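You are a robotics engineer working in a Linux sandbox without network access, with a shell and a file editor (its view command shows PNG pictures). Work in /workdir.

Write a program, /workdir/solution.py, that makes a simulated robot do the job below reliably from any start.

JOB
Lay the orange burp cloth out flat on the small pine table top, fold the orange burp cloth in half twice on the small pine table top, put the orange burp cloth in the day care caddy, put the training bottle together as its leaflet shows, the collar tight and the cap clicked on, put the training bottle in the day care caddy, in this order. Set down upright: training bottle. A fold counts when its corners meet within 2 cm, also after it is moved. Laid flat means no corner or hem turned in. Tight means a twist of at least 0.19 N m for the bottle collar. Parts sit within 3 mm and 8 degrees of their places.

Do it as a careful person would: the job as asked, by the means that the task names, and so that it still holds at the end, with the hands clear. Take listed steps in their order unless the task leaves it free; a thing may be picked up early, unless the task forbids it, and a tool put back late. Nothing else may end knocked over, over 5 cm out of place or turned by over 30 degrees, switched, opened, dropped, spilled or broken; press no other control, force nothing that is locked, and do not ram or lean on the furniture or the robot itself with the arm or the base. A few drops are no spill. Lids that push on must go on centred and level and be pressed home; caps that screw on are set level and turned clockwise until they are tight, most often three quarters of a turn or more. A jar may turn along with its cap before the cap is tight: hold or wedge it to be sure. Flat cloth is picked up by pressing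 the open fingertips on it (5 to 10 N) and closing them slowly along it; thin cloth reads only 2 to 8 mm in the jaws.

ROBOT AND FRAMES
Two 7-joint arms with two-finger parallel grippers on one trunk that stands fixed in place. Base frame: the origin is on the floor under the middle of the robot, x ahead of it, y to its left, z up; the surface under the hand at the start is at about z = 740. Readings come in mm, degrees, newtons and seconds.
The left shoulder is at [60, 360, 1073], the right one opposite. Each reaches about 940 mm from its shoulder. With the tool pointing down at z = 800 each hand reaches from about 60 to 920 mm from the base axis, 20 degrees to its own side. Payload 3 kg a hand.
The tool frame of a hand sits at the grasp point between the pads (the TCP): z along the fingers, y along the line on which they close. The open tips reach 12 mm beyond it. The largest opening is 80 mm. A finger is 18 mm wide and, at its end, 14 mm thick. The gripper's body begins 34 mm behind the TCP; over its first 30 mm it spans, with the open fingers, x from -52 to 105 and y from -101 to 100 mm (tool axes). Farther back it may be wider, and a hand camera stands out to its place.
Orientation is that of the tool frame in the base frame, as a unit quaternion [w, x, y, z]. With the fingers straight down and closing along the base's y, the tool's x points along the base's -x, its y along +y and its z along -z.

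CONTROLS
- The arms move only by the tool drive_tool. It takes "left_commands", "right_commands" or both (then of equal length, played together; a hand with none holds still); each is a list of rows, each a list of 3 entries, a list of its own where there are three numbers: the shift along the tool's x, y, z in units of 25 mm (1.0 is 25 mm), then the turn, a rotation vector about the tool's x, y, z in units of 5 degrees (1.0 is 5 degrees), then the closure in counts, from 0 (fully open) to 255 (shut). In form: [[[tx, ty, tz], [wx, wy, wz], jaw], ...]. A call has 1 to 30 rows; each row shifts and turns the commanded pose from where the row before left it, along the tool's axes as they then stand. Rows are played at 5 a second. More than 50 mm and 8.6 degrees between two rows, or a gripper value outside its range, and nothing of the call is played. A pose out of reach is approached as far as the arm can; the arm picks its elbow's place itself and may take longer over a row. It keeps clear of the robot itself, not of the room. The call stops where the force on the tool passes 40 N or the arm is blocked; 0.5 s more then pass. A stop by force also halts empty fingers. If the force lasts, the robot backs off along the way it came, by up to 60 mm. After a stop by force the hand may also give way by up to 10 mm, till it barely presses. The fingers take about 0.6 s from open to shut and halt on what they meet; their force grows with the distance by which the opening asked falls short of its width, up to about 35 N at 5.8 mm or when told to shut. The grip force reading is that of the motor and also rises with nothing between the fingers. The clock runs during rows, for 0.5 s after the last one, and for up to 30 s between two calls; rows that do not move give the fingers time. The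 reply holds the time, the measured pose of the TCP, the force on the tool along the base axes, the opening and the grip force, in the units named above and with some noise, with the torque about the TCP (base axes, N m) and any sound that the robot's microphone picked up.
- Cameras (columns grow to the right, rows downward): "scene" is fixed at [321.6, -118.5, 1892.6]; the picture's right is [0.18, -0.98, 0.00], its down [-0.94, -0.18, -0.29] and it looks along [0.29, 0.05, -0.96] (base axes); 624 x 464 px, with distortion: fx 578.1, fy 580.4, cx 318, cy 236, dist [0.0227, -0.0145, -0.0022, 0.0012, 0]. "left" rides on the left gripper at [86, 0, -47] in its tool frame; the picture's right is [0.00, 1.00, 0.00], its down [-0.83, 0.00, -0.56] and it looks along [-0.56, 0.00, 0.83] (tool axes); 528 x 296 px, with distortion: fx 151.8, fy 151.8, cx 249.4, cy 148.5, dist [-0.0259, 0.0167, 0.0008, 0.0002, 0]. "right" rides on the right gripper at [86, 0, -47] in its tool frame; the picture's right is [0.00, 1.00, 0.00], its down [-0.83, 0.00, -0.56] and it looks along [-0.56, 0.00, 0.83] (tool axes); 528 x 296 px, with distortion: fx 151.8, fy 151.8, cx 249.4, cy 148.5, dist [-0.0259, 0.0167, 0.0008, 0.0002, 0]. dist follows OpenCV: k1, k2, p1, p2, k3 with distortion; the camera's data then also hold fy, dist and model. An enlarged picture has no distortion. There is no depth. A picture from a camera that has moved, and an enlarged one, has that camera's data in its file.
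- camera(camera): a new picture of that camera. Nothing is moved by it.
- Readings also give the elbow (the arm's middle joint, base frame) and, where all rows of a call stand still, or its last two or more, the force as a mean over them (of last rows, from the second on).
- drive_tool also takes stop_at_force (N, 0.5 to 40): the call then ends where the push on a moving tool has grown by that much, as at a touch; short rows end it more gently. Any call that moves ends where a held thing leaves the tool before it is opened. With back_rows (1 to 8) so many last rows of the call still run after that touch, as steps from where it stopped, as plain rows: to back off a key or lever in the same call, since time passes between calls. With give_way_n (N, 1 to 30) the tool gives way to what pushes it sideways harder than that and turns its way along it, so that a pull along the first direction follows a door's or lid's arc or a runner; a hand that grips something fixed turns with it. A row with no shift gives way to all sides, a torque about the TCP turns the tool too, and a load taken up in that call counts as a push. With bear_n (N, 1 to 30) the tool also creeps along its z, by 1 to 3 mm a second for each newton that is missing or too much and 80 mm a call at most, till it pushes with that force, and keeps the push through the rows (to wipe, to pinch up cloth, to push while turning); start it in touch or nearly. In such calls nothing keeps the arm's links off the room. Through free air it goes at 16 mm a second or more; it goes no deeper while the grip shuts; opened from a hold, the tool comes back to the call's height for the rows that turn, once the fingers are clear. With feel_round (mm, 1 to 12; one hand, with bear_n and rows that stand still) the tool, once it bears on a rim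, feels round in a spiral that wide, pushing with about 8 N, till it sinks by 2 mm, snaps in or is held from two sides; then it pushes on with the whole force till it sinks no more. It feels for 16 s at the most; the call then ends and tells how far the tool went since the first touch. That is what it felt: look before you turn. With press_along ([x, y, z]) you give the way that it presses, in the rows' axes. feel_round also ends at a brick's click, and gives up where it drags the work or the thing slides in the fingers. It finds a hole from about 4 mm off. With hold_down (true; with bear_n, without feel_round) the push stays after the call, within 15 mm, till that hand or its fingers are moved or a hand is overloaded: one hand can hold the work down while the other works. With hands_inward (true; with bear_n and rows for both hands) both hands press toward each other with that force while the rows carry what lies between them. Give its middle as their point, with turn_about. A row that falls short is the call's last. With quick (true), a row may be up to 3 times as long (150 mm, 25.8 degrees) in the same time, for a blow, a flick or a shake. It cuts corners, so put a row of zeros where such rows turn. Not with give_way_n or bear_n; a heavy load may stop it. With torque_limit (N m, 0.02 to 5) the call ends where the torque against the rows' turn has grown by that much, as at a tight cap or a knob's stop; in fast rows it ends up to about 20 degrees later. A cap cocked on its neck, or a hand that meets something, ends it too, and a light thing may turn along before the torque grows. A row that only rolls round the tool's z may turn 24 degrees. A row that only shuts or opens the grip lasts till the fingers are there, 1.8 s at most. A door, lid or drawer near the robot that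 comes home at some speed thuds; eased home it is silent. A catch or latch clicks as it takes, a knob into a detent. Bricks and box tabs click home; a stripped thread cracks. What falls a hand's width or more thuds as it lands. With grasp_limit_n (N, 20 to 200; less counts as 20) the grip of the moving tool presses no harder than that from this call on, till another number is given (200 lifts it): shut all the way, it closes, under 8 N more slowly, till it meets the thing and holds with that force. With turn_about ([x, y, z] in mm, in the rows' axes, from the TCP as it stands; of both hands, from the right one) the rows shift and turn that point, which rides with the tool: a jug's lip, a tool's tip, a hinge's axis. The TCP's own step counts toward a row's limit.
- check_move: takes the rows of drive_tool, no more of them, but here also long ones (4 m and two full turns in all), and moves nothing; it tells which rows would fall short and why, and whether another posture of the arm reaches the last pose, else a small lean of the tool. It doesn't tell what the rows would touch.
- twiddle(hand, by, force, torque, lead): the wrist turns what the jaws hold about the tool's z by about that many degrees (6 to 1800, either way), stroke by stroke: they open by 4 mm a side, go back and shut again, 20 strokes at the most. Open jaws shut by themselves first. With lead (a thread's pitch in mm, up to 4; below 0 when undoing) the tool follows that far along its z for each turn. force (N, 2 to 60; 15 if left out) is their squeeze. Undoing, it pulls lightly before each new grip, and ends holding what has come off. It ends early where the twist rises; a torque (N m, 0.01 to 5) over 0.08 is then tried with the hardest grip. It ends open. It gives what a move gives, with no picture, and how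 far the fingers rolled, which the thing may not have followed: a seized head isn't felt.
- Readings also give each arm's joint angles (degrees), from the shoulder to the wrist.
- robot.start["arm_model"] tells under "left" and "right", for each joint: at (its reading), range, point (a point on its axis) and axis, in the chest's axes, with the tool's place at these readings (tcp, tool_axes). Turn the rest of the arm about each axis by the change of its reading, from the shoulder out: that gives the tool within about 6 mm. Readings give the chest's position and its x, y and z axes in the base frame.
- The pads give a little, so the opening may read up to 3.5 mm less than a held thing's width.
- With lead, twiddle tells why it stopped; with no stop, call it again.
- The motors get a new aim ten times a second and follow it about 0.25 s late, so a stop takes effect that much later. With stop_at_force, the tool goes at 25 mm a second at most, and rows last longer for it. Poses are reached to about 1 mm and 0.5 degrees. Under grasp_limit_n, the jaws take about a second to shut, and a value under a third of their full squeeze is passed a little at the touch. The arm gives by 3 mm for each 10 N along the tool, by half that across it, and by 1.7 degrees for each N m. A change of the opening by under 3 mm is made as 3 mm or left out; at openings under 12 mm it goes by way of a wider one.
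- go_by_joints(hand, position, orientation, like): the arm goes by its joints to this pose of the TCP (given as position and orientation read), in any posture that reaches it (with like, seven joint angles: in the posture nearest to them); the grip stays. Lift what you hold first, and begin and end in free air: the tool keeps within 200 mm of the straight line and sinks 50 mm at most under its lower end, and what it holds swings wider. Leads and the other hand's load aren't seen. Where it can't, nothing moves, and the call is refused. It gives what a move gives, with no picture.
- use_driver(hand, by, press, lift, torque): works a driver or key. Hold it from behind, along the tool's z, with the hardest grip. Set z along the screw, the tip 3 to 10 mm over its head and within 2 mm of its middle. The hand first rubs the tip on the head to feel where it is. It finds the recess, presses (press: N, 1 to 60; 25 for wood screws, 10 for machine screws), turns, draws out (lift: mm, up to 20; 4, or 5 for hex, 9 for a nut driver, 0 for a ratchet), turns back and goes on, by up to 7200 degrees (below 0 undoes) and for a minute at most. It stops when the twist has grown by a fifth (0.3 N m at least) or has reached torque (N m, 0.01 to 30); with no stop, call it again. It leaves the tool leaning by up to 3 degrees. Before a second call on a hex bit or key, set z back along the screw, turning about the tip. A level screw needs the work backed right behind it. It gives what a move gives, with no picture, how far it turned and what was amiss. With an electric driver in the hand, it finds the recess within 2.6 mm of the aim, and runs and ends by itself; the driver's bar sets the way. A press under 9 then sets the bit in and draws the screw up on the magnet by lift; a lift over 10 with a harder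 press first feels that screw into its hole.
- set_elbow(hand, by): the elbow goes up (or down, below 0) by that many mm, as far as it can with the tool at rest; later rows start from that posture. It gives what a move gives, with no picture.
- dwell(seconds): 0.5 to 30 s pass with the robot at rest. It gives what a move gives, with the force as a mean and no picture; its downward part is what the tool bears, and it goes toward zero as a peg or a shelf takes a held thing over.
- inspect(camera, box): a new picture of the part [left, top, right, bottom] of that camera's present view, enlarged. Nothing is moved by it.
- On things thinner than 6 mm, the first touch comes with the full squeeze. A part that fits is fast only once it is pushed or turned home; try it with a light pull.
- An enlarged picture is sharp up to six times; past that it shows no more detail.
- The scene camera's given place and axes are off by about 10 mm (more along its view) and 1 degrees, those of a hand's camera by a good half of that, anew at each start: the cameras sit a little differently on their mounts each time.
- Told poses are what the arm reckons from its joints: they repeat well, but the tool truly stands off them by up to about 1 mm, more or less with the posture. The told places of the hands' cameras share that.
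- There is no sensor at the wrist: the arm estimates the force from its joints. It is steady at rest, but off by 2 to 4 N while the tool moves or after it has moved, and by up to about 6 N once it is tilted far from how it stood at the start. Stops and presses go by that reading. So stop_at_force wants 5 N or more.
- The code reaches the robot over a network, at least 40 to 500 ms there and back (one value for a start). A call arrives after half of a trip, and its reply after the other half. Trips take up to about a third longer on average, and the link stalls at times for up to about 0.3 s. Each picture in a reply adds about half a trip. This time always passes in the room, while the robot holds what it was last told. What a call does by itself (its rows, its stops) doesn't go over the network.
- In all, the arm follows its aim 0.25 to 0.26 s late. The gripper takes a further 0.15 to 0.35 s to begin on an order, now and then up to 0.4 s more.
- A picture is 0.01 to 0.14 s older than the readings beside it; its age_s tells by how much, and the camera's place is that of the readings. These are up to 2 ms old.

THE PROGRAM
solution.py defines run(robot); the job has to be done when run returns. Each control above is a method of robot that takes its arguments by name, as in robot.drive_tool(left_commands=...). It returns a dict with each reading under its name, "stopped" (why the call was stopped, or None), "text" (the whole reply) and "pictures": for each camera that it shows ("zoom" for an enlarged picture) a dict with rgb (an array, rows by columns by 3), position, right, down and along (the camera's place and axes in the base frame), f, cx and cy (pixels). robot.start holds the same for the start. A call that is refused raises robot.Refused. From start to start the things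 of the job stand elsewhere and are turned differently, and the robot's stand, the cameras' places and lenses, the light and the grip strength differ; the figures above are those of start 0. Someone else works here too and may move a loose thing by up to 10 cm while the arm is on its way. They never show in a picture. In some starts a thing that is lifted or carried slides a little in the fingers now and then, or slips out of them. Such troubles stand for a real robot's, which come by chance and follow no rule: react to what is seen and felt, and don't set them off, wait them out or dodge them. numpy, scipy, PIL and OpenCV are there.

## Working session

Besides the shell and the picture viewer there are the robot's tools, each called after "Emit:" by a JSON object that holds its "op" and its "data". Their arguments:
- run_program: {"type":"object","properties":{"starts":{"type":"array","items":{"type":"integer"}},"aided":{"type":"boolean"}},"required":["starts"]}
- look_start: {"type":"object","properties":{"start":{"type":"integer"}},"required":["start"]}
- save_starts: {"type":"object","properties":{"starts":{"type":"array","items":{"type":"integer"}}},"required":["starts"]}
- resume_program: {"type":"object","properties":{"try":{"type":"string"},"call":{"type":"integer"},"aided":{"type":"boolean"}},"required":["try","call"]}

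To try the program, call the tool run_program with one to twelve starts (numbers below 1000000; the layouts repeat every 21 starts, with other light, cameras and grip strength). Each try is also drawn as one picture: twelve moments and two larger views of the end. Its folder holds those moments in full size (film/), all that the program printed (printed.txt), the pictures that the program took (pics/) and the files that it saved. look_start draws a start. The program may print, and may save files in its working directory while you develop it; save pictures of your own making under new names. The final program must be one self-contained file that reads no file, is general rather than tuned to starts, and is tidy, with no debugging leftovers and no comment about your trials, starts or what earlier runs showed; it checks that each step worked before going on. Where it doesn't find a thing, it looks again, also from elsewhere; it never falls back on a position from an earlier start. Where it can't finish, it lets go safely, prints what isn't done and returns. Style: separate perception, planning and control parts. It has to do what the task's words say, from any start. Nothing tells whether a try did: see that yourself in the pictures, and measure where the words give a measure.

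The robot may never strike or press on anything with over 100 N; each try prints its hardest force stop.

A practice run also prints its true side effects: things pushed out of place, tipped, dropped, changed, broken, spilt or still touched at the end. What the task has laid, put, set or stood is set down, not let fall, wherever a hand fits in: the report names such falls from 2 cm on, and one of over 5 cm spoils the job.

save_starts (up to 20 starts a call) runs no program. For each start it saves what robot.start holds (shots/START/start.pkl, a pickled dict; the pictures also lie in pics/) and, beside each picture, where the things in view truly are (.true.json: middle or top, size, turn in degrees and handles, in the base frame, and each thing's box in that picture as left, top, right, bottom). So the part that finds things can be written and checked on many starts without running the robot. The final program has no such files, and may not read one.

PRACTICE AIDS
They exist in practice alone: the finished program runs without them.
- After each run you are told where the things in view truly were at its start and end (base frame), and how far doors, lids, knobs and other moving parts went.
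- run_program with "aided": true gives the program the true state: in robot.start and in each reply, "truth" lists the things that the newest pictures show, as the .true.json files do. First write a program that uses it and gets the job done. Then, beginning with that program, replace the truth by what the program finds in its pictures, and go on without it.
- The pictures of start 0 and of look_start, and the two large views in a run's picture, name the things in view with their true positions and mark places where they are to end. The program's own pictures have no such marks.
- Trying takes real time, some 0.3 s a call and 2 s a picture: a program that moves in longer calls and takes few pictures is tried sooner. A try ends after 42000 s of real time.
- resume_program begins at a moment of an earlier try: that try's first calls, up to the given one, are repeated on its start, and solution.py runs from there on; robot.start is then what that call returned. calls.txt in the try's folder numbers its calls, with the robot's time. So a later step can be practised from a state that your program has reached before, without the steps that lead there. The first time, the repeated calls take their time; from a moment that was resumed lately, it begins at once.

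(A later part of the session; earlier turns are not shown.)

```bash
cd /workdir; wc -l src/*.py; cat src/70_cloth.py
```

```text
   120 src/10_base.py
   106 src/20_control.py
   232 src/30_vision.py
   355 src/40_things.py
   460 src/50_planning.py
   194 src/60_station.py
   262 src/70_cloth.py
   422 src/80_bottle.py
    31 src/90_run.py
  2182 total


# ======================================================================================
# The job: the cloth
# ======================================================================================

STRIP_SIZE = CLOTH_SIZE * [0.5, 1.0]
FOLDED_SIZE = CLOTH_SIZE / 2
STRIP_OVERHANG, STACK_OVERHANG = 17.3, 19.8
USUAL_DROOP = 2.0
SCOOP_ROLLS = (25.0, 22.0, 19.0, 16.0)


class ClothWork:
    """Spreads the cloth, folds it twice and lays it into the caddy."""

    def __init__(self, station):
        self.station, self.arms, self.eyes, self.scene = station, station.arms, station.eyes, station.scene
        self.cloth = self.doubted = None

    # ---------------------------------------------------------------- looking at it and sliding it

    def look(self, expected=None, yaw=0.0, distance=340.0):
        """Measures the cloth from above: close up where it is expected, else from high over the table."""
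        table, places = self.scene.table, self.scene.places
        self.station.rest(LEFT)
        if expected is not None:
            half = (expected.high - expected.low) / 2 + 45
            view = self.station.look_down(RIGHT, expected.centre, distance, yaw, 22.0, expected.centre, half)
            self.cloth = find_cloth(view, expected.centre, half, places)
            if self.cloth is not None:
                return self.cloth
        x, y = max(self.scene.front + 230, 500.0), table.centre[1]
        for lookout in ((x, y), (x - 100, y), (x + 80, y), (x, y - 150), (x, y + 150)):
            view = self.station.look_down(RIGHT, lookout, 440.0, 0.0, 20.0)
            rough = find_cloth(view, table.centre, TABLE_SIZE / 2 + [80, 0], places)
            if rough is not None:
                centre, half = rough.box.centre, (rough.box.high - rough.box.low) / 2 + 25
                self.cloth = find_cloth(self.eyes.look(RIGHT, centre, half), centre, half, places) or rough
                return self.cloth
        raise Trouble("the cloth was not found")

    def press(self, starts, opening):
        """Sets the fingertips on the cloth, unless a last look shows that it has moved; returns whether it did."""
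        for hand in (RIGHT, LEFT):
            if hand in starts:
                self.station.travel(hand, at_height(starts[hand], HOVER_Z), opening)
            else:
                self.station.rest(hand)
        confirmed = self.doubted and np.abs(self.doubted.corners - self.cloth.corners).max() < 6
        if not confirmed and any(cloth_has_moved(self.eyes.look(hand), self.cloth, start[:2], self.scene.places)
                                 for hand, start in starts.items()):
            self.doubted = self.cloth
            return False
        self.arms.move_together({hand: shifted(start, dz=36) for hand, start in starts.items()}, step=25.0)
        self.arms.try_move({hand: [shifted(start, dz=12)] for hand, start in starts.items()}, step=8.0)
        for hand in starts:
            self.station.touch_down(hand, ON_CLOTH_Z - 15)
        return True

    def slide(self, ways, opening, step):
        """Presses on the cloth at each way's first pose and slides it through the others; returns whether it did."""
        if not self.press({hand: way[0] for hand, way in ways.items()}, opening):
            return False
        self.arms.hold(ways, 2, bear_n=5)
        for leg in list(zip(*ways.values()))[1:]:
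            goals = {hand: [at_height(p, self.arms.pose(hand)[2])] for hand, p in zip(ways, leg)}
            self.arms.try_move(goals, step=step, turn=4.0, bear_n=5)
        self.station.lift(ways, HOVER_Z - ON_CLOTH_Z)
        return True

    # ---------------------------------------------------------------- spreading it

    def lies_flat(self, least_area):
        corners = self.cloth.corners
        sides = np.linalg.norm(np.roll(corners, -1, axis=0) - corners, axis=1)
        diagonals = np.linalg.norm(corners[:2] - corners[2:], axis=1)
        return (self.cloth.area > least_area * CLOTH_SIZE.prod() and np.abs(sides - np.tile(CLOTH_SIZE, 2)).max() < 8
                and diagonals.min() > np.linalg.norm(CLOTH_SIZE) - 8)

    def lay_flat(self):
        """Pulls opposite corners apart, one diagonal at a time, till the cloth lies flat where it is to be folded."""
        flat = plan_flat_cloth(self.scene)
        self.look()
        for pulls in range(9):
            misses = np.linalg.norm(self.cloth.corners - flat.corners, axis=1)
            in_place = misses.max() < 25 and self.cloth.box.low[1] > flat.low[1] - 9
            if in_place and self.lies_flat(0.968 if pulls < 3 else 0.95):
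                return
            self.slide(plan_spreading(self.scene, self.cloth, flat), 0.0, 6.0)
            self.look(flat, distance=380.0)
        raise Trouble("the cloth did not come to lie flat")

    # ---------------------------------------------------------------- folding it

    def is_held_by(self, hands):
        return all(0.6 < self.arms.opening(hand) < 9 for hand in hands)

    def pinch(self, hands, opening):
        """Closes the fingertips along the cloth that they press on; returns whether all hands hold some of it."""
        self.arms.hold(hands, 3, bear_n=11, grasp_limit_n=200)
        for _ in range(4):
            rows = [((0, 0, 0), (0, 0, 0), width) for width in [*np.arange(opening - 8, 1, -8.0), 0.0, 0.0, 0.0, 0.0]]
            with suppress(Dropped):
                self.arms.drive({hand: rows for hand in hands}, bear_n=11)
            opening = max(self.arms.opening(hand) for hand in hands)
            if opening < 4:
                break
        return self.is_held_by(hands)

    def pinched_evenly(self, hand, slack):
        """Whether the two halves reach equally far from the pinch, with no pleat in either."""
        near, far = find_halves(self.eyes.look(hand), self.arms.pose(hand), self.cloth.box.yaw)
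        return near + far > 229 - slack and abs(far - near - 2 * PINCH_BIAS) < 8 + slack

    def take_up(self, pinches):
        """Raises the pinches, so that jaws which stuck on the table can shut; returns whether all still hold."""
        with suppress(Dropped):
            self.arms.try_move({hand: [shifted(pinch, dz=10)] for hand, pinch in pinches.items()}, step=5.0)
        return self.is_held_by(pinches)

    def fold_once(self):
        """Lifts the cloth by its middle line and lays the two hanging halves down on each other."""
        for slack in (0.0, 0.0, 1.5, 3.0, 4.5, 6.0):
            ways = plan_first_fold(self.scene, self.cloth)
            pinches = {hand: way[0] for hand, way in ways.items()}
            if self.press(pinches, 48.0):
                even = self.pinch(ways, 48.0) and all(self.pinched_evenly(hand, slack) for hand in ways)
                if even and self.take_up(pinches):
                    break
                self.arms.set_opening(ways, 64.0, rows=3, bear_n=5)
                self.station.lift(ways, HOVER_Z - ON_CLOTH_Z)
            self.lay_flat()
        else:
            raise Trouble("the cloth could not be pinched up evenly")
        for leg in range(1, len(ways[RIGHT]) - 1):
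            self.arms.try_move({hand: [way[leg]] for hand, way in ways.items()}, step=14.0)
        self.arms.set_opening(ways, 14.0)
        self.arms.try_move({hand: way[-1:] for hand, way in ways.items()}, step=6.0)
        self.station.lift(ways, 130.0)
        self.check_fold(self.look(Box(self.cloth.box.centre + [10, 0], STRIP_SIZE)), STRIP_SIZE)

    @staticmethod
    def check_fold(cloth, size):
        misfit = np.abs(np.sort(cloth.box.size) - size)
        if (misfit > np.maximum(0.085 * size, 20)).any() or cloth.area < 0.85 * size.prod():
            raise Trouble("the corners of the fold do not meet")

    def turn_to_edge(self, turn, wanted):
        """Turns the cloth by about that angle so that it lies lengthways, its hems as far as wanted over the edge."""
        half, caddy_side = self.cloth.box.size.max() / 2, self.scene.caddy.high[1]
        y, length = plan_edge_place(self.scene), 0.0
        pivot = np.array([self.scene.front + max(half, 150.0), max(y, caddy_side + half + 30)])
        for slack in np.arange(2.0, 6.1, 0.5):
            box = self.cloth.box
            turn = wrap(-box.yaw - (0.0 if box.size[0] > box.size[1] else 90.0), turn, 180.0)
            twist = turn + np.clip(0.7 * turn, -4, 4)
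            goal = np.array([self.scene.front - wanted + box.size.max() / 2, y])
            if abs(turn) >= 20:
                way, step = [(pivot, 0.1 * twist), (pivot, twist), (goal, twist)], 8.0
            else:
                overhang, length = self.measure_overhang(length)
                if max(abs(turn), abs(overhang - wanted)) < slack and abs(box.centre[1] - y) < 20:
                    return overhang
                goal[0] = box.centre[0] + overhang - wanted
                way, step = [(goal, twist if abs(turn) > 2 else 0.0)], 3.0
            if self.slide({RIGHT: [pose(xy, ON_CLOTH_Z, yaw) for xy, yaw in [(box.centre, 0.0), *way]]}, 78.0, step):
                turn = 0.0
            self.look(Box(goal, np.sort(box.size)[::-1]), 90.0, 280.0)
        raise Trouble("the cloth could not be brought to the table's edge")

    def measure_overhang(self, length):
        """How far the hems stand out over the front edge, and the cloth's length, which is at least the given one.

        Hems that droop look short from above, so what is missing of the length on the table counts as well.
        """
        edge = np.array([self.scene.front, self.cloth.box.centre[1]])
        lookout = (max(edge[0], 270.0), edge[1])
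        view = self.station.look_down(RIGHT, lookout, 230.0, 90.0, 22.0, edge, np.array([60, 135]))
        self.scene.table.centre[0] += find_front_edge(view, self.scene.table, edge[1]) - self.scene.front
        seen = find_hem(view, np.array([self.scene.front + 60, edge[1]]), 180.0, 100.0) - 60
        on_table = self.cloth.far_hem - self.scene.front
        return max(seen, length - on_table - USUAL_DROOP), max(length, seen + on_table)

    def work_far_finger(self, tip, roll, opening):
        """Opens or shuts the right hand while its near fingertip stays at tip; the jaws are told two rows ahead."""
        start = self.arms.asked_opening[RIGHT]
        widths = list(np.linspace(start, opening, 1 + int(np.ceil(abs(opening - start) / 10)))[1:])
        self.arms.follow({RIGHT: [scooping(tip, roll, width) for width in [start] * 2 + widths]},
                         widths + [opening] * 2, grasp_limit_n=200)

    def scoop(self, x, y):
        """Grips the hems over the edge at x from below and above; returns the tips' place, or None."""
        for roll in SCOOP_ROLLS:
            tips = plan_scoop(x, y, roll)
            way = [scooping(tip, roll, FULL_OPENING) for tip in tips]
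            self.station.travel(RIGHT, way[0], FULL_OPENING)
            if self.arms.can_follow(RIGHT, [shifted(p, dx=-4) for p in way]):
                break
        else:
            raise Trouble("the table's front edge is out of reach")
        self.arms.move(RIGHT, way[1], step=20.0)
        if self.arms.try_move({RIGHT: way[2:]}, step=7.0, stop_at_force=12.0) is None:
            self.work_far_finger(tips[-1], roll, 0.0)
            if 1.0 < self.arms.opening(RIGHT) < 9.0:
                return tips[-1]
            self.arms.set_opening([RIGHT], max(30.0, self.arms.opening(RIGHT)))
        here = self.arms.pose(RIGHT)
        self.arms.try_move({RIGHT: [shifted(here, dx=-6), shifted(here, dx=min(-6.0, way[0][0] - here[0]), dz=15),
                                    way[0]]}, step=10.0)
        return None

    def scoop_at_edge(self, turn, wanted, corner, aside):
        """Turns the hems to the edge and grips them that far left of a corner; returns where, and the overhang."""
        for margin in (0.0, 2.0, 3.0):
            overhang = self.turn_to_edge(turn, wanted)
            held = self.scoop(self.scene.front - margin, self.cloth.corners[corner, 1] + aside)
            if held is not None:
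                return held, overhang
            turn = 0.0
            self.look(self.cloth.box, 90.0, 280.0)
        raise Trouble("the cloth's hems could not be gripped")

    def fold_again(self):
        """Takes one end of the strip and rolls it over onto the other end.

        What the closing jaws draw in brings the far end nearer and lengthens the hems that they hold.
        """
        held, overhang = self.scoop_at_edge(90.0, STRIP_OVERHANG, 0, 56.0)
        far_corner = self.cloth.corners[1]
        goal = np.array([far_corner[0] - overhang - 6, far_corner[1] + 50, TABLE_Z + 16])
        self.arms.try_move({RIGHT: plan_second_fold(held, goal)[0]}, step=16.0, turn=7.0)
        view = self.eyes.look(RIGHT, far_corner + [-15, 14], 50.0)
        drawn = np.clip(60 - find_hem(view, far_corner + [-60, 14], 0.0, 20.0), 0, 30)
        goal[0] -= 2 * drawn
        self.arms.try_move({RIGHT: plan_second_fold(held, goal)[1]}, step=16.0, turn=7.0)
        self.work_far_finger(goal, 0.0, 16 + drawn)
        self.arms.try_move({RIGHT: [scooping(goal + [24 + drawn, 0, 0], 12.0, 16 + drawn)]}, step=5.0)
        self.station.lift([RIGHT], 100.0)
        self.check_fold(self.look(Box(far_corner + [-93, 68], FOLDED_SIZE[::-1]), 90.0, 280.0), FOLDED_SIZE)

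    def fold(self):
        self.fold_once()
        self.fold_again()

    # ---------------------------------------------------------------- packing it

    def pack(self):
        """Lifts the folded cloth by all its hems, so that they stay together, and lays it into the caddy."""
        self.station.locate_caddy()
        held, overhang = self.scoop_at_edge(180.0, STACK_OVERHANG, 3, -52.0)
        way = plan_laying_in(self.scene.caddy, FOLDED_SIZE[1] - overhang - 3)
        self.arms.try_move({RIGHT: plan_lifting(held)}, step=16.0)
        self.arms.straighten(RIGHT)
        self.arms.move(RIGHT, way[0], step=25.0)
        self.arms.straighten(RIGHT)
        self.arms.try_move({RIGHT: way[1:-2]}, step=12.0)
        self.arms.follow({RIGHT: list(np.linspace(way[-3], way[-2], 4))}, [12.0, 20.0, 28.0, 36.0])
        self.arms.try_move({RIGHT: way[-1:]}, step=7.0)
        self.station.lift([RIGHT], 150.0)
        self.check_fold(self.station.look_into_caddy(), FOLDED_SIZE)
        self.scene.cloth_on_table = False
```

```bash
cd /workdir; cat src/80_bottle.py
```

```text
# ======================================================================================
# The job: the bottle
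# ======================================================================================

RELEASE_Z = {BAND: 782.5, RING: 817.5, VENT: 828.0, NIPPLE: 842.0, COLLAR: 830.0, CAP: 848.0}
FEELING_Z = {BAND: 815.0, RING: 833.0, VENT: 852.0, NIPPLE: 864.0, COLLAR: 858.0, CAP: 872.0}
SEAT_SLACK = {BAND: 2.5, RING: 2.5, VENT: 2.5, NIPPLE: 5.0, COLLAR: 8.0, CAP: 8.0}
WIDTH_WITHOUT = {BAND: 61.5, RING: 48.0, VENT: 8.0, NIPPLE: 8.0, COLLAR: 39.0, CAP: 28.0}
NECK_Z, TIGHT_Z, HEADROOM = 844.5, 855.7, 26.0
SEE_THROUGH_BLUR = 1.5


class BottleWork:
    """Moves the bottle's parts with the left hand, puts them together, and packs the bottle with the right."""

    def __init__(self, station):
        self.station, self.arms, self.eyes, self.scene = station, station.arms, station.eyes, station.scene

    # ---------------------------------------------------------------- taking and leaving parts

    def handles_on(self, part):
        return self.scene.handles if self.scene.ring_z(part) else None

    def hover_over(self, hand, part, pitches):
        """Brings the open hand over a part, looks again till the part is where it was thought; returns the grasp."""
        scene = self.scene
        for _ in range(5):
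            place, handles = scene.places[part], scene.handles
            plan = plan_grasp(scene, hand, part, place, self.arms.pose(hand)[3], pitches, self.handles_on(part))
            grasp, room = plan or (None, 0.0)
            if pitches is not PITCHES and room < 5:
                self.shift(part, plan_bench if part is WHOLE else plan_parking)
                continue
            if room < 1:
                self.make_room(part)
                continue
            self.station.rest(OTHER[hand])
            self.station.travel(hand, shifted(grasp, dz=100), GRIPS[part].opening)
            if not self.station.sight(hand, part):
                self.find_again(part)
            elif np.linalg.norm(scene.places[part] - place) < 8 and abs(wrap(scene.handles - handles, 0, 180)) < 12:
                return pose(scene.places[part], grasp[2], grasp[3], grasp[4:])
        raise Trouble(f"the {part.name} could not be pinned down")

    def take(self, hand, part, pitches=PITCHES):
        """Picks a part off the table; returns the pose in which it was gripped."""
        grip = GRIPS[part]
        for _ in range(3):
            grasp = self.hover_over(hand, part, pitches)
            above = max(TABLE_Z + part.height + TIP + 4 - grasp[2], 10.0)
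            self.arms.move(hand, shifted(grasp, dz=above), step=25.0, tolerance=1.5)
            self.station.touch_down(hand, grasp[2], force=9.0, step=5.0)
            if self.arms.pose(hand)[2] < grasp[2] + 2.5:
                self.arms.set_opening([hand], 0.0, rows=3, grasp_limit_n=20)
                if abs(self.arms.opening(hand) - grip.width) < 4:
                    self.station.load[hand] = part
                    self.arms.move(hand, shifted(grasp, dz=CARRY_HEIGHT), step=7.0)
                    return grasp
            self.arms.set_opening([hand], grip.opening)
            self.station.lift([hand], 100)
        raise Trouble(f"the {part.name} could not be gripped")

    def offset_in_hand(self, view, part):
        """How far the held part seems to sit from its place between the fingers; raises Dropped if it is gone."""
        here, grip = self.arms.pose(LEFT), GRIPS[part]
        seen, score = find_upright([view], [(part, here[2] - grip.height)], here[:2] - 24, here[:2] + 25, WHOLE_PICTURE)
        if self.arms.opening(LEFT) < 0.6 * grip.width:
            raise Dropped(f"the {part.name} slipped out of the hand")
        return np.linalg.norm(seen - here[:2]) if score > 0.1 else np.inf

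    def set_down(self, part, place, pitch, handles):
        """Stands the held part on the table; handles is the bearing of the ring's handles less the hand's yaw."""
        plan = plan_grasp(self.scene, LEFT, part, place, self.arms.pose(LEFT)[3], [pitch])
        if plan is None:
            raise Trouble(f"there is no way to set the {part.name} down")
        self.station.travel(LEFT, at_height(plan[0], max(self.arms.pose(LEFT)[2], plan[0][2] + CARRY_HEIGHT)))
        self.station.touch_down(LEFT, plan[0][2] + 0.3, force=6.0, step=2.5)
        if part is RING:
            self.scene.handles = plan[0][3] + handles
        self.leave(LEFT, part)

    def leave(self, hand, part):
        """Opens a hand, notes the part as being there, and takes the hand up."""
        self.station.load[hand] = None
        self.scene.places[part] = self.arms.pose(hand)[:2]
        self.arms.set_opening([hand], GRIPS[part].opening)
        self.station.lift([hand], 105)

    def stand_up(self, part, lie):
        """Takes a fallen part across its axis and lets it down on its foot; returns whether there was room for that."""
        arms, hand, opening = self.arms, hand_for(lie.foot), FALLEN_GRIPS[part].opening
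        self.station.rest(OTHER[hand])
        for way in islice(plan_standing_up(self.scene, hand, part, lie), 8):
            self.station.travel(hand, way[0], opening)
            arms.straighten(hand)
            if arms.can_follow(hand, track_along(way, 60.0, 10.0)):
                break
        else:
            return False
        (_, approach, grip, *rolling, release, _), before = way, dict(arms.readings)
        arms.move(hand, approach, step=25.0)
        arms.try_move({hand: [grip]}, step=5.0, stop_at_force=9.0)
        if arms.is_at({hand: grip}, 4.0):
            arms.set_opening([hand], 0.0, rows=3, grasp_limit_n=20)
        if 0.8 * GRIPS[part].width < arms.opening(hand) < opening - 5:
            with suppress(Dropped):
                arms.try_move({hand: [*rolling, shifted(release, dz=12)]}, step=15.0, turn=6.0)
                self.station.touch_down(hand, release[2], force=6.0, step=2.5)
        arms.set_opening([hand], opening, rows=3)
        self.scene.places[part] = arms.pose(hand)[:2]
        away = backed_off(arms.pose(hand), 70.0)
        arms.try_move({hand: [away, shifted(away, dz=50), pose(away, CROSSING_Z, away[3])]}, step=15.0)
        if arms.readings[hand + "_joint angles"][5] < 0:
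            arms.take_posture(hand, before, before[hand + "_joint angles"])
        return True

    def bring_into_open(self, part, lie):
        """Takes a fallen part from above and leaves it, still lying, where there is room around it."""
        scene, station, hand = self.scene, self.station, hand_for(lie.foot)
        lengthways = lie.toward if part in (BOTTLE, WHOLE) else None
        plan = plan_grasp(scene, hand, part, scene.places[part], REST[hand][3], PITCHES, lengthways, ANY_GRIP)
        if plan is None or plan[1] < 1:
            raise Trouble(f"the fallen {part.name} cannot be reached")
        grasp, place = plan[0], plan_bench(scene, part)
        station.travel(hand, shifted(grasp, dz=100), FULL_OPENING)
        station.touch_down(hand, grasp[2], force=6.0, step=5.0)
        with suppress(Dropped):
            self.arms.set_opening([hand], 0.0, rows=3, grasp_limit_n=20)
            station.load[hand] = part
            station.lift([hand], CARRY_HEIGHT)
            station.travel(hand, pose(place, grasp[2] + CARRY_HEIGHT, middle_yaw(hand, place)))
            station.touch_down(hand, grasp[2], force=6.0, step=2.5)
        self.leave(hand, part)

    def is_beside_bottle(self, part):
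        return part in PARTS[1:] and np.linalg.norm(self.scene.places[part] - self.scene.places[BOTTLE]) < 120

    def make_room(self, part):
        """Slides the bottle by its neck away from a part that cannot be reached beside it."""
        if not self.is_beside_bottle(part):
            raise Trouble(f"the {part.name} cannot be reached")
        self.station.rest(RIGHT)
        neck = self.reach_around_bottle(NECK_Z)
        with suppress(Dropped):
            self.arms.set_opening([LEFT], 0.0, rows=3, grasp_limit_n=20)
            self.arms.try_move({LEFT: [pose(plan_room(self.scene, part), neck[2] + 1, neck[3])]}, step=6.0)
        self.leave(LEFT, BOTTLE)
        self.look_from_above(neck[3])

    def find_again(self, part):
        """Finds a part that is not where it was, and stands it up if it has fallen over."""
        for _ in range(7):
            self.station.rest(LEFT, RIGHT)
            lie = self.station.find_fallen(part)
            if lie is None:
                return
            if self.stand_up(part, lie):
                continue
            if self.is_beside_bottle(part):
                self.make_room(part)
            else:
                self.bring_into_open(part, lie)
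        raise Trouble(f"the {part.name} could not be stood up")

    def shift(self, part, choose_place):
        """Moves a part to the place that choose_place gives, and sees that it stands there."""
        for _ in range(5):
            try:
                grasp = self.take(LEFT, part)
                pitch = grasp[4:] @ heading(grasp[3])
                self.set_down(part, choose_place(self.scene, part), pitch, self.scene.handles - grasp[3])
                if self.station.sight(LEFT, part):
                    return
            except Dropped:
                self.leave(LEFT, part)
            self.find_again(part)
        raise Trouble(f"the {part.name} could not be moved")

    def clear_cloth_zone(self):
        for part in sorted(PARTS, key=lambda p: -p.height):
            if cloth_zone_gap(self.scene, part, self.scene.places[part]) < 0:
                self.shift(part, plan_parking)
        self.station.rest(LEFT)

    # ---------------------------------------------------------------- putting the bottle together

    @property
    def bench_yaw(self):
        return middle_yaw(LEFT, self.scene.places[BOTTLE])

    def look_at_bottle(self):
        """Notes where the bottle stands under the hand; returns the view, or None if it is not there."""
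        place = self.scene.places[BOTTLE]
        view = self.eyes.look(LEFT, place, 45.0, (TABLE_Z, self.arms.pose(LEFT)[2] + 10))
        return view if self.station.note_part([view], BOTTLE, place - 20, place + 21, 0.3) else None

    def bring_over_bottle(self, part, yaw):
        """Carries the held part over the bottle; returns the pose there, or None if either of them has moved."""
        z = self.scene.stack_top + HEADROOM + GRIPS[part].height
        for _ in range(3):
            place = self.scene.places[BOTTLE]
            self.station.travel(LEFT, pose(place, z, yaw))
            view = self.look_at_bottle()
            if view is None or self.offset_in_hand(view, part) > 2.5:
                return None
            if np.linalg.norm(self.scene.places[BOTTLE] - place) < 6:
                return pose(self.scene.places[BOTTLE], z, yaw)
        return None

    def lower_onto_bottle(self, part, over):
        """Lowers the held part to its seat, trying a little aside where it catches; returns whether it got there."""
        z, start_z = RELEASE_Z[part] + GRIPS[part].height, over[2] - HEADROOM + 6
        for radius, angle in [(0.0, 0.0), *product((1.2, 2.2), (0, 180, 60, 240, 120, 300))]:
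            start = pose(over[:2] + radius * heading(angle), start_z, over[3])
            self.arms.move(LEFT, start, step=8.0, tolerance=1.0)
            caught = part is RING and self.arms.follow({LEFT: plan_circling(start)}, stop_at_force=7.0)
            if not caught and not self.station.touch_down(LEFT, z + 6, force=7.0, step=4.0):
                self.station.touch_down(LEFT, z, force=6.0, step=1.5)
            if self.arms.pose(LEFT)[2] < z + SEAT_SLACK[part]:
                return True
            self.arms.try_move({LEFT: [shifted(self.arms.pose(LEFT), dz=5)]}, step=5.0)
            start_z = self.arms.pose(LEFT)[2]
        return False

    def look_from_above(self, yaw):
        """Looks at the bottle with the empty hand over it, and for it if it has been moved."""
        for _ in range(3):
            self.station.travel(LEFT, pose(self.scene.places[BOTTLE], self.scene.stack_top + 70, yaw))
            view = self.look_at_bottle()
            if view is not None:
                return view
            self.station.locate_parts([BOTTLE])
        raise Trouble("the bottle was not found")

    def sits_right(self, part):
        """Whether a part that was let go is seen, from one of two sides, on the bottle's axis at its seat's height."""
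        for turn in (0.0, 60.0):
            view = self.look_from_above(self.bench_yaw + turn)
            axis = self.scene.places[BOTTLE]
            seen, score = find_upright([view], [(part, SEAT_Z[part])], axis - 12, axis + 13)
            if score > 0.2 and np.linalg.norm(seen - axis) < 3.0 + (SEE_THROUGH_BLUR if part is CAP else 0.0):
                return True
        return False

    def put_aside(self, part, place, handles):
        self.station.lift_to(LEFT, self.scene.stack_top + HEADROOM + GRIPS[part].height)
        self.set_down(part, place, 0.0, handles)

    def reach_around_bottle(self, z, turn=0.0):
        """Lowers the open fingers on either side of the bottle, clear of its handles; returns the hand's pose."""
        yaw = self.scene.handles if RING in self.scene.fitted else self.bench_yaw + turn
        self.arms.asked_opening[LEFT] = FULL_OPENING
        self.look_from_above(wrap(yaw, self.bench_yaw, 180.0))
        self.station.touch_down(LEFT, z, force=6.0, step=5.0)
        return self.arms.pose(LEFT)

    def take_back(self, part, turn):
        """Feels for a part on the bottle and returns it to the table; tells whether there was anything to feel."""
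        middle = self.reach_around_bottle(FEELING_Z[part], turn)
        with suppress(Dropped):
            for aside in np.outer((0, 12, -12), heading(middle[3])):
                self.arms.set_opening([LEFT], FULL_OPENING)
                self.arms.try_move({LEFT: [shifted(middle, *aside)]}, step=5.0)
                self.arms.set_opening([LEFT], WIDTH_WITHOUT[part] - 1.5, rows=3, grasp_limit_n=20)
                if self.arms.opening(LEFT) > WIDTH_WITHOUT[part]:
                    self.arms.set_opening([LEFT], 0.0)
                    self.station.load[LEFT] = part
                    self.put_aside(part, plan_parking(self.scene, part), 0.0)
                    return True
        self.leave(LEFT, part)
        return False

    def recover(self, part):
        """Deals with a part that slipped on its way to the bottle; returns whether it has fallen into its seat."""
        self.leave(LEFT, part)
        for turn in (0.0, 50.0, -50.0):
            if np.linalg.norm(self.scene.places[part] - self.scene.places[BOTTLE]) > 40:
                break
            if part is BAND and self.sits_right(part):
                return True
            if not self.take_back(part, turn):
                break
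            self.look_from_above(self.bench_yaw)
        self.find_again(part)
        return False

    def put_on_seat(self, part):
        """Takes a part from the table and leaves it on the bottle, or else where it stood; returns whether it is on."""
        grip = GRIPS[part]
        grasp = self.take(LEFT, part, [0])
        handles = self.scene.handles - grasp[3]
        over = self.bring_over_bottle(part, self.bench_yaw + (150.0 if part is COLLAR else 0.0))
        if over is None or not self.lower_onto_bottle(part, over):
            self.put_aside(part, self.scene.places[part], handles)
            return False
        if part is COLLAR:
            self.arms.hold([LEFT], 3, bear_n=10)
            self.roll(300.0, 12.0, bear_n=10)
            self.arms.hold([LEFT], 2, bear_n=3)
        self.arms.set_opening([LEFT], grip.width + (7 if part is COLLAR else 16))
        self.station.load[LEFT] = None
        self.station.lift_to(LEFT, max(self.scene.stack_top, SEAT_Z[part] + part.height) + 30)
        return True

    def restore_under(self, part):
        """After a failed try with a part, puts back the loose part under it if that has come off the bottle."""
        scene, under = self.scene, PARTS[PARTS.index(part) - 1]
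        if under not in (VENT, NIPPLE):
            self.look_from_above(self.bench_yaw)
        elif not self.sits_right(under):
            scene.fitted, both_at = scene.fitted[:-1], scene.places[part]
            elsewhere = plan_parking(replace(scene, places={**scene.places, under: both_at}), part)
            self.shift(part, lambda *_: elsewhere)
            scene.places[under] = both_at
            self.find_again(under)
            self.restore_under(under)
            self.fit(under)

    def fit(self, part):
        """Puts a part on the bottle, makes it fast, and sees that it sits right."""
        for _ in range(5):
            try:
                if self.put_on_seat(part):
                    break
            except Dropped:
                if self.recover(part):
                    break
            self.restore_under(part)
        else:
            raise Trouble(f"the {part.name} could not be put on the bottle")
        del self.scene.places[part]
        self.scene.fitted += (part,)
        if part is COLLAR:
            self.screw_collar_tight()
        if part is CAP:
            self.press_cap_home()
        if not self.sits_right(part):
            raise Trouble(f"the {part.name} does not sit right on the bottle")

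    def roll(self, degrees, per_row, **options):
        """Turns the left hand clockwise, seen from above; returns why it stopped, or None."""
        rows = int(np.ceil(degrees / per_row))
        return self.arms.drive({LEFT: [((0, 0, 0), (0, 0, degrees / rows), 0.0)] * rows}, **options)

    def screw_collar_tight(self):
        """Twists the collar by its boss under a 30 N press till the bottle turns along, which takes about 0.35 N m."""
        yaw = self.bench_yaw + 75.0
        self.look_from_above(yaw)
        for _ in range(8):
            place, handles = self.scene.places[BOTTLE], self.scene.handles
            self.arms.asked_opening[LEFT] = 50.0
            self.arms.move(LEFT, pose(place, 884.0, yaw), step=20.0, tolerance=1.5)
            self.station.touch_down(LEFT, TIGHT_Z + 7, force=7.0, step=5.0)
            self.arms.hold([LEFT], 3, bear_n=6)
            self.arms.set_opening([LEFT], 0.0, rows=2, grasp_limit_n=200)
            self.arms.hold([LEFT], 5, bear_n=30)
            stopped = self.roll(140.0, 5.0, bear_n=30, torque_limit=1.0)
            pressed, z = self.arms.readings["left_force"][2] > 24 and not stopped, self.arms.pose(LEFT)[2]
            self.arms.hold([LEFT], 3, bear_n=4)
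            self.arms.set_opening([LEFT], 54.0)
            self.station.lift([LEFT], 40.0)
            self.look_from_above(yaw)
            if pressed and wrap(handles - self.scene.handles, 70.0, 180.0) > 25:
                if z > TIGHT_Z + 2.6:
                    raise Trouble("the collar has jammed on its thread")
                return
        raise Trouble("the collar did not come tight")

    def press_cap_home(self):
        """Presses on the cap with the shut fingertips till it clicks."""
        home = SEAT_Z[CAP] + CAP.height + TIP
        self.arms.set_opening([LEFT], 0.0)
        self.arms.move(LEFT, pose(self.scene.places[BOTTLE], home + 14, self.arms.pose(LEFT)[3]), step=8.0)
        for force in (8, 18, 30, 30):
            self.arms.hold([LEFT], 5, bear_n=force)
        clicked = self.arms.pose(LEFT)[2] < home + 2
        self.station.lift([LEFT], 50)
        if not clicked:
            raise Trouble("the cap did not click on")

    def assemble(self):
        self.station.rest(RIGHT)
        self.shift(BOTTLE, plan_bench)
        for part in PARTS[1:]:
            self.fit(part)
        self.scene.places[WHOLE] = self.scene.places.pop(BOTTLE)

    # ---------------------------------------------------------------- packing it

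    def carry_to_caddy(self, release):
        """Stands the bottle in the caddy, or beside it if it slides in the fingers or its place is not free."""
        arms, station = self.arms, self.station
        beside = shifted(release, dy=self.scene.caddy.high[1] + 90 - release[1], dz=TABLE_Z - CADDY_FLOOR_Z)
        over_rim = release[2] + CADDY_RIM_Z - CADDY_FLOOR_Z + HEADROOM
        self.take(RIGHT, WHOLE, [release[4]])
        width = arms.opening(RIGHT)
        station.travel(RIGHT, shifted(beside, dz=CARRY_HEIGHT))
        arms.move(RIGHT, at_height(beside, over_rim), step=14.0)
        arms.straighten(RIGHT, twist=8.0)
        for goal in (release, beside) if abs(arms.opening(RIGHT) - width) < 1.5 else (beside,):
            arms.try_move({RIGHT: [at_height(p, over_rim) for p in (arms.pose(RIGHT), goal)]}, step=14.0)
            if not station.touch_down(RIGHT, goal[2] + 8, force=6.0, step=5.0):
                station.touch_down(RIGHT, goal[2] - 4)
            if arms.pose(RIGHT)[2] < goal[2] + HEADROOM:
                return self.leave(RIGHT, WHOLE)
        raise Trouble("the bottle could not be set down")

    def pack(self):
        """Lifts the finished bottle by the foot of its cap and stands it in the caddy, before the cloth."""
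        for _ in range(5):
            self.station.rest(LEFT)
            self.station.locate_caddy()
            try:
                self.carry_to_caddy(plan_standing_in(self.scene.caddy, self.station.look_into_caddy()))
                if self.station.sight(RIGHT, WHOLE) and self.scene.caddy.distance(self.scene.places[WHOLE]) < -25:
                    return
            except Dropped:
                self.leave(RIGHT, WHOLE)
                self.find_again(WHOLE)
        raise Trouble("the bottle could not be stood in the caddy")
```

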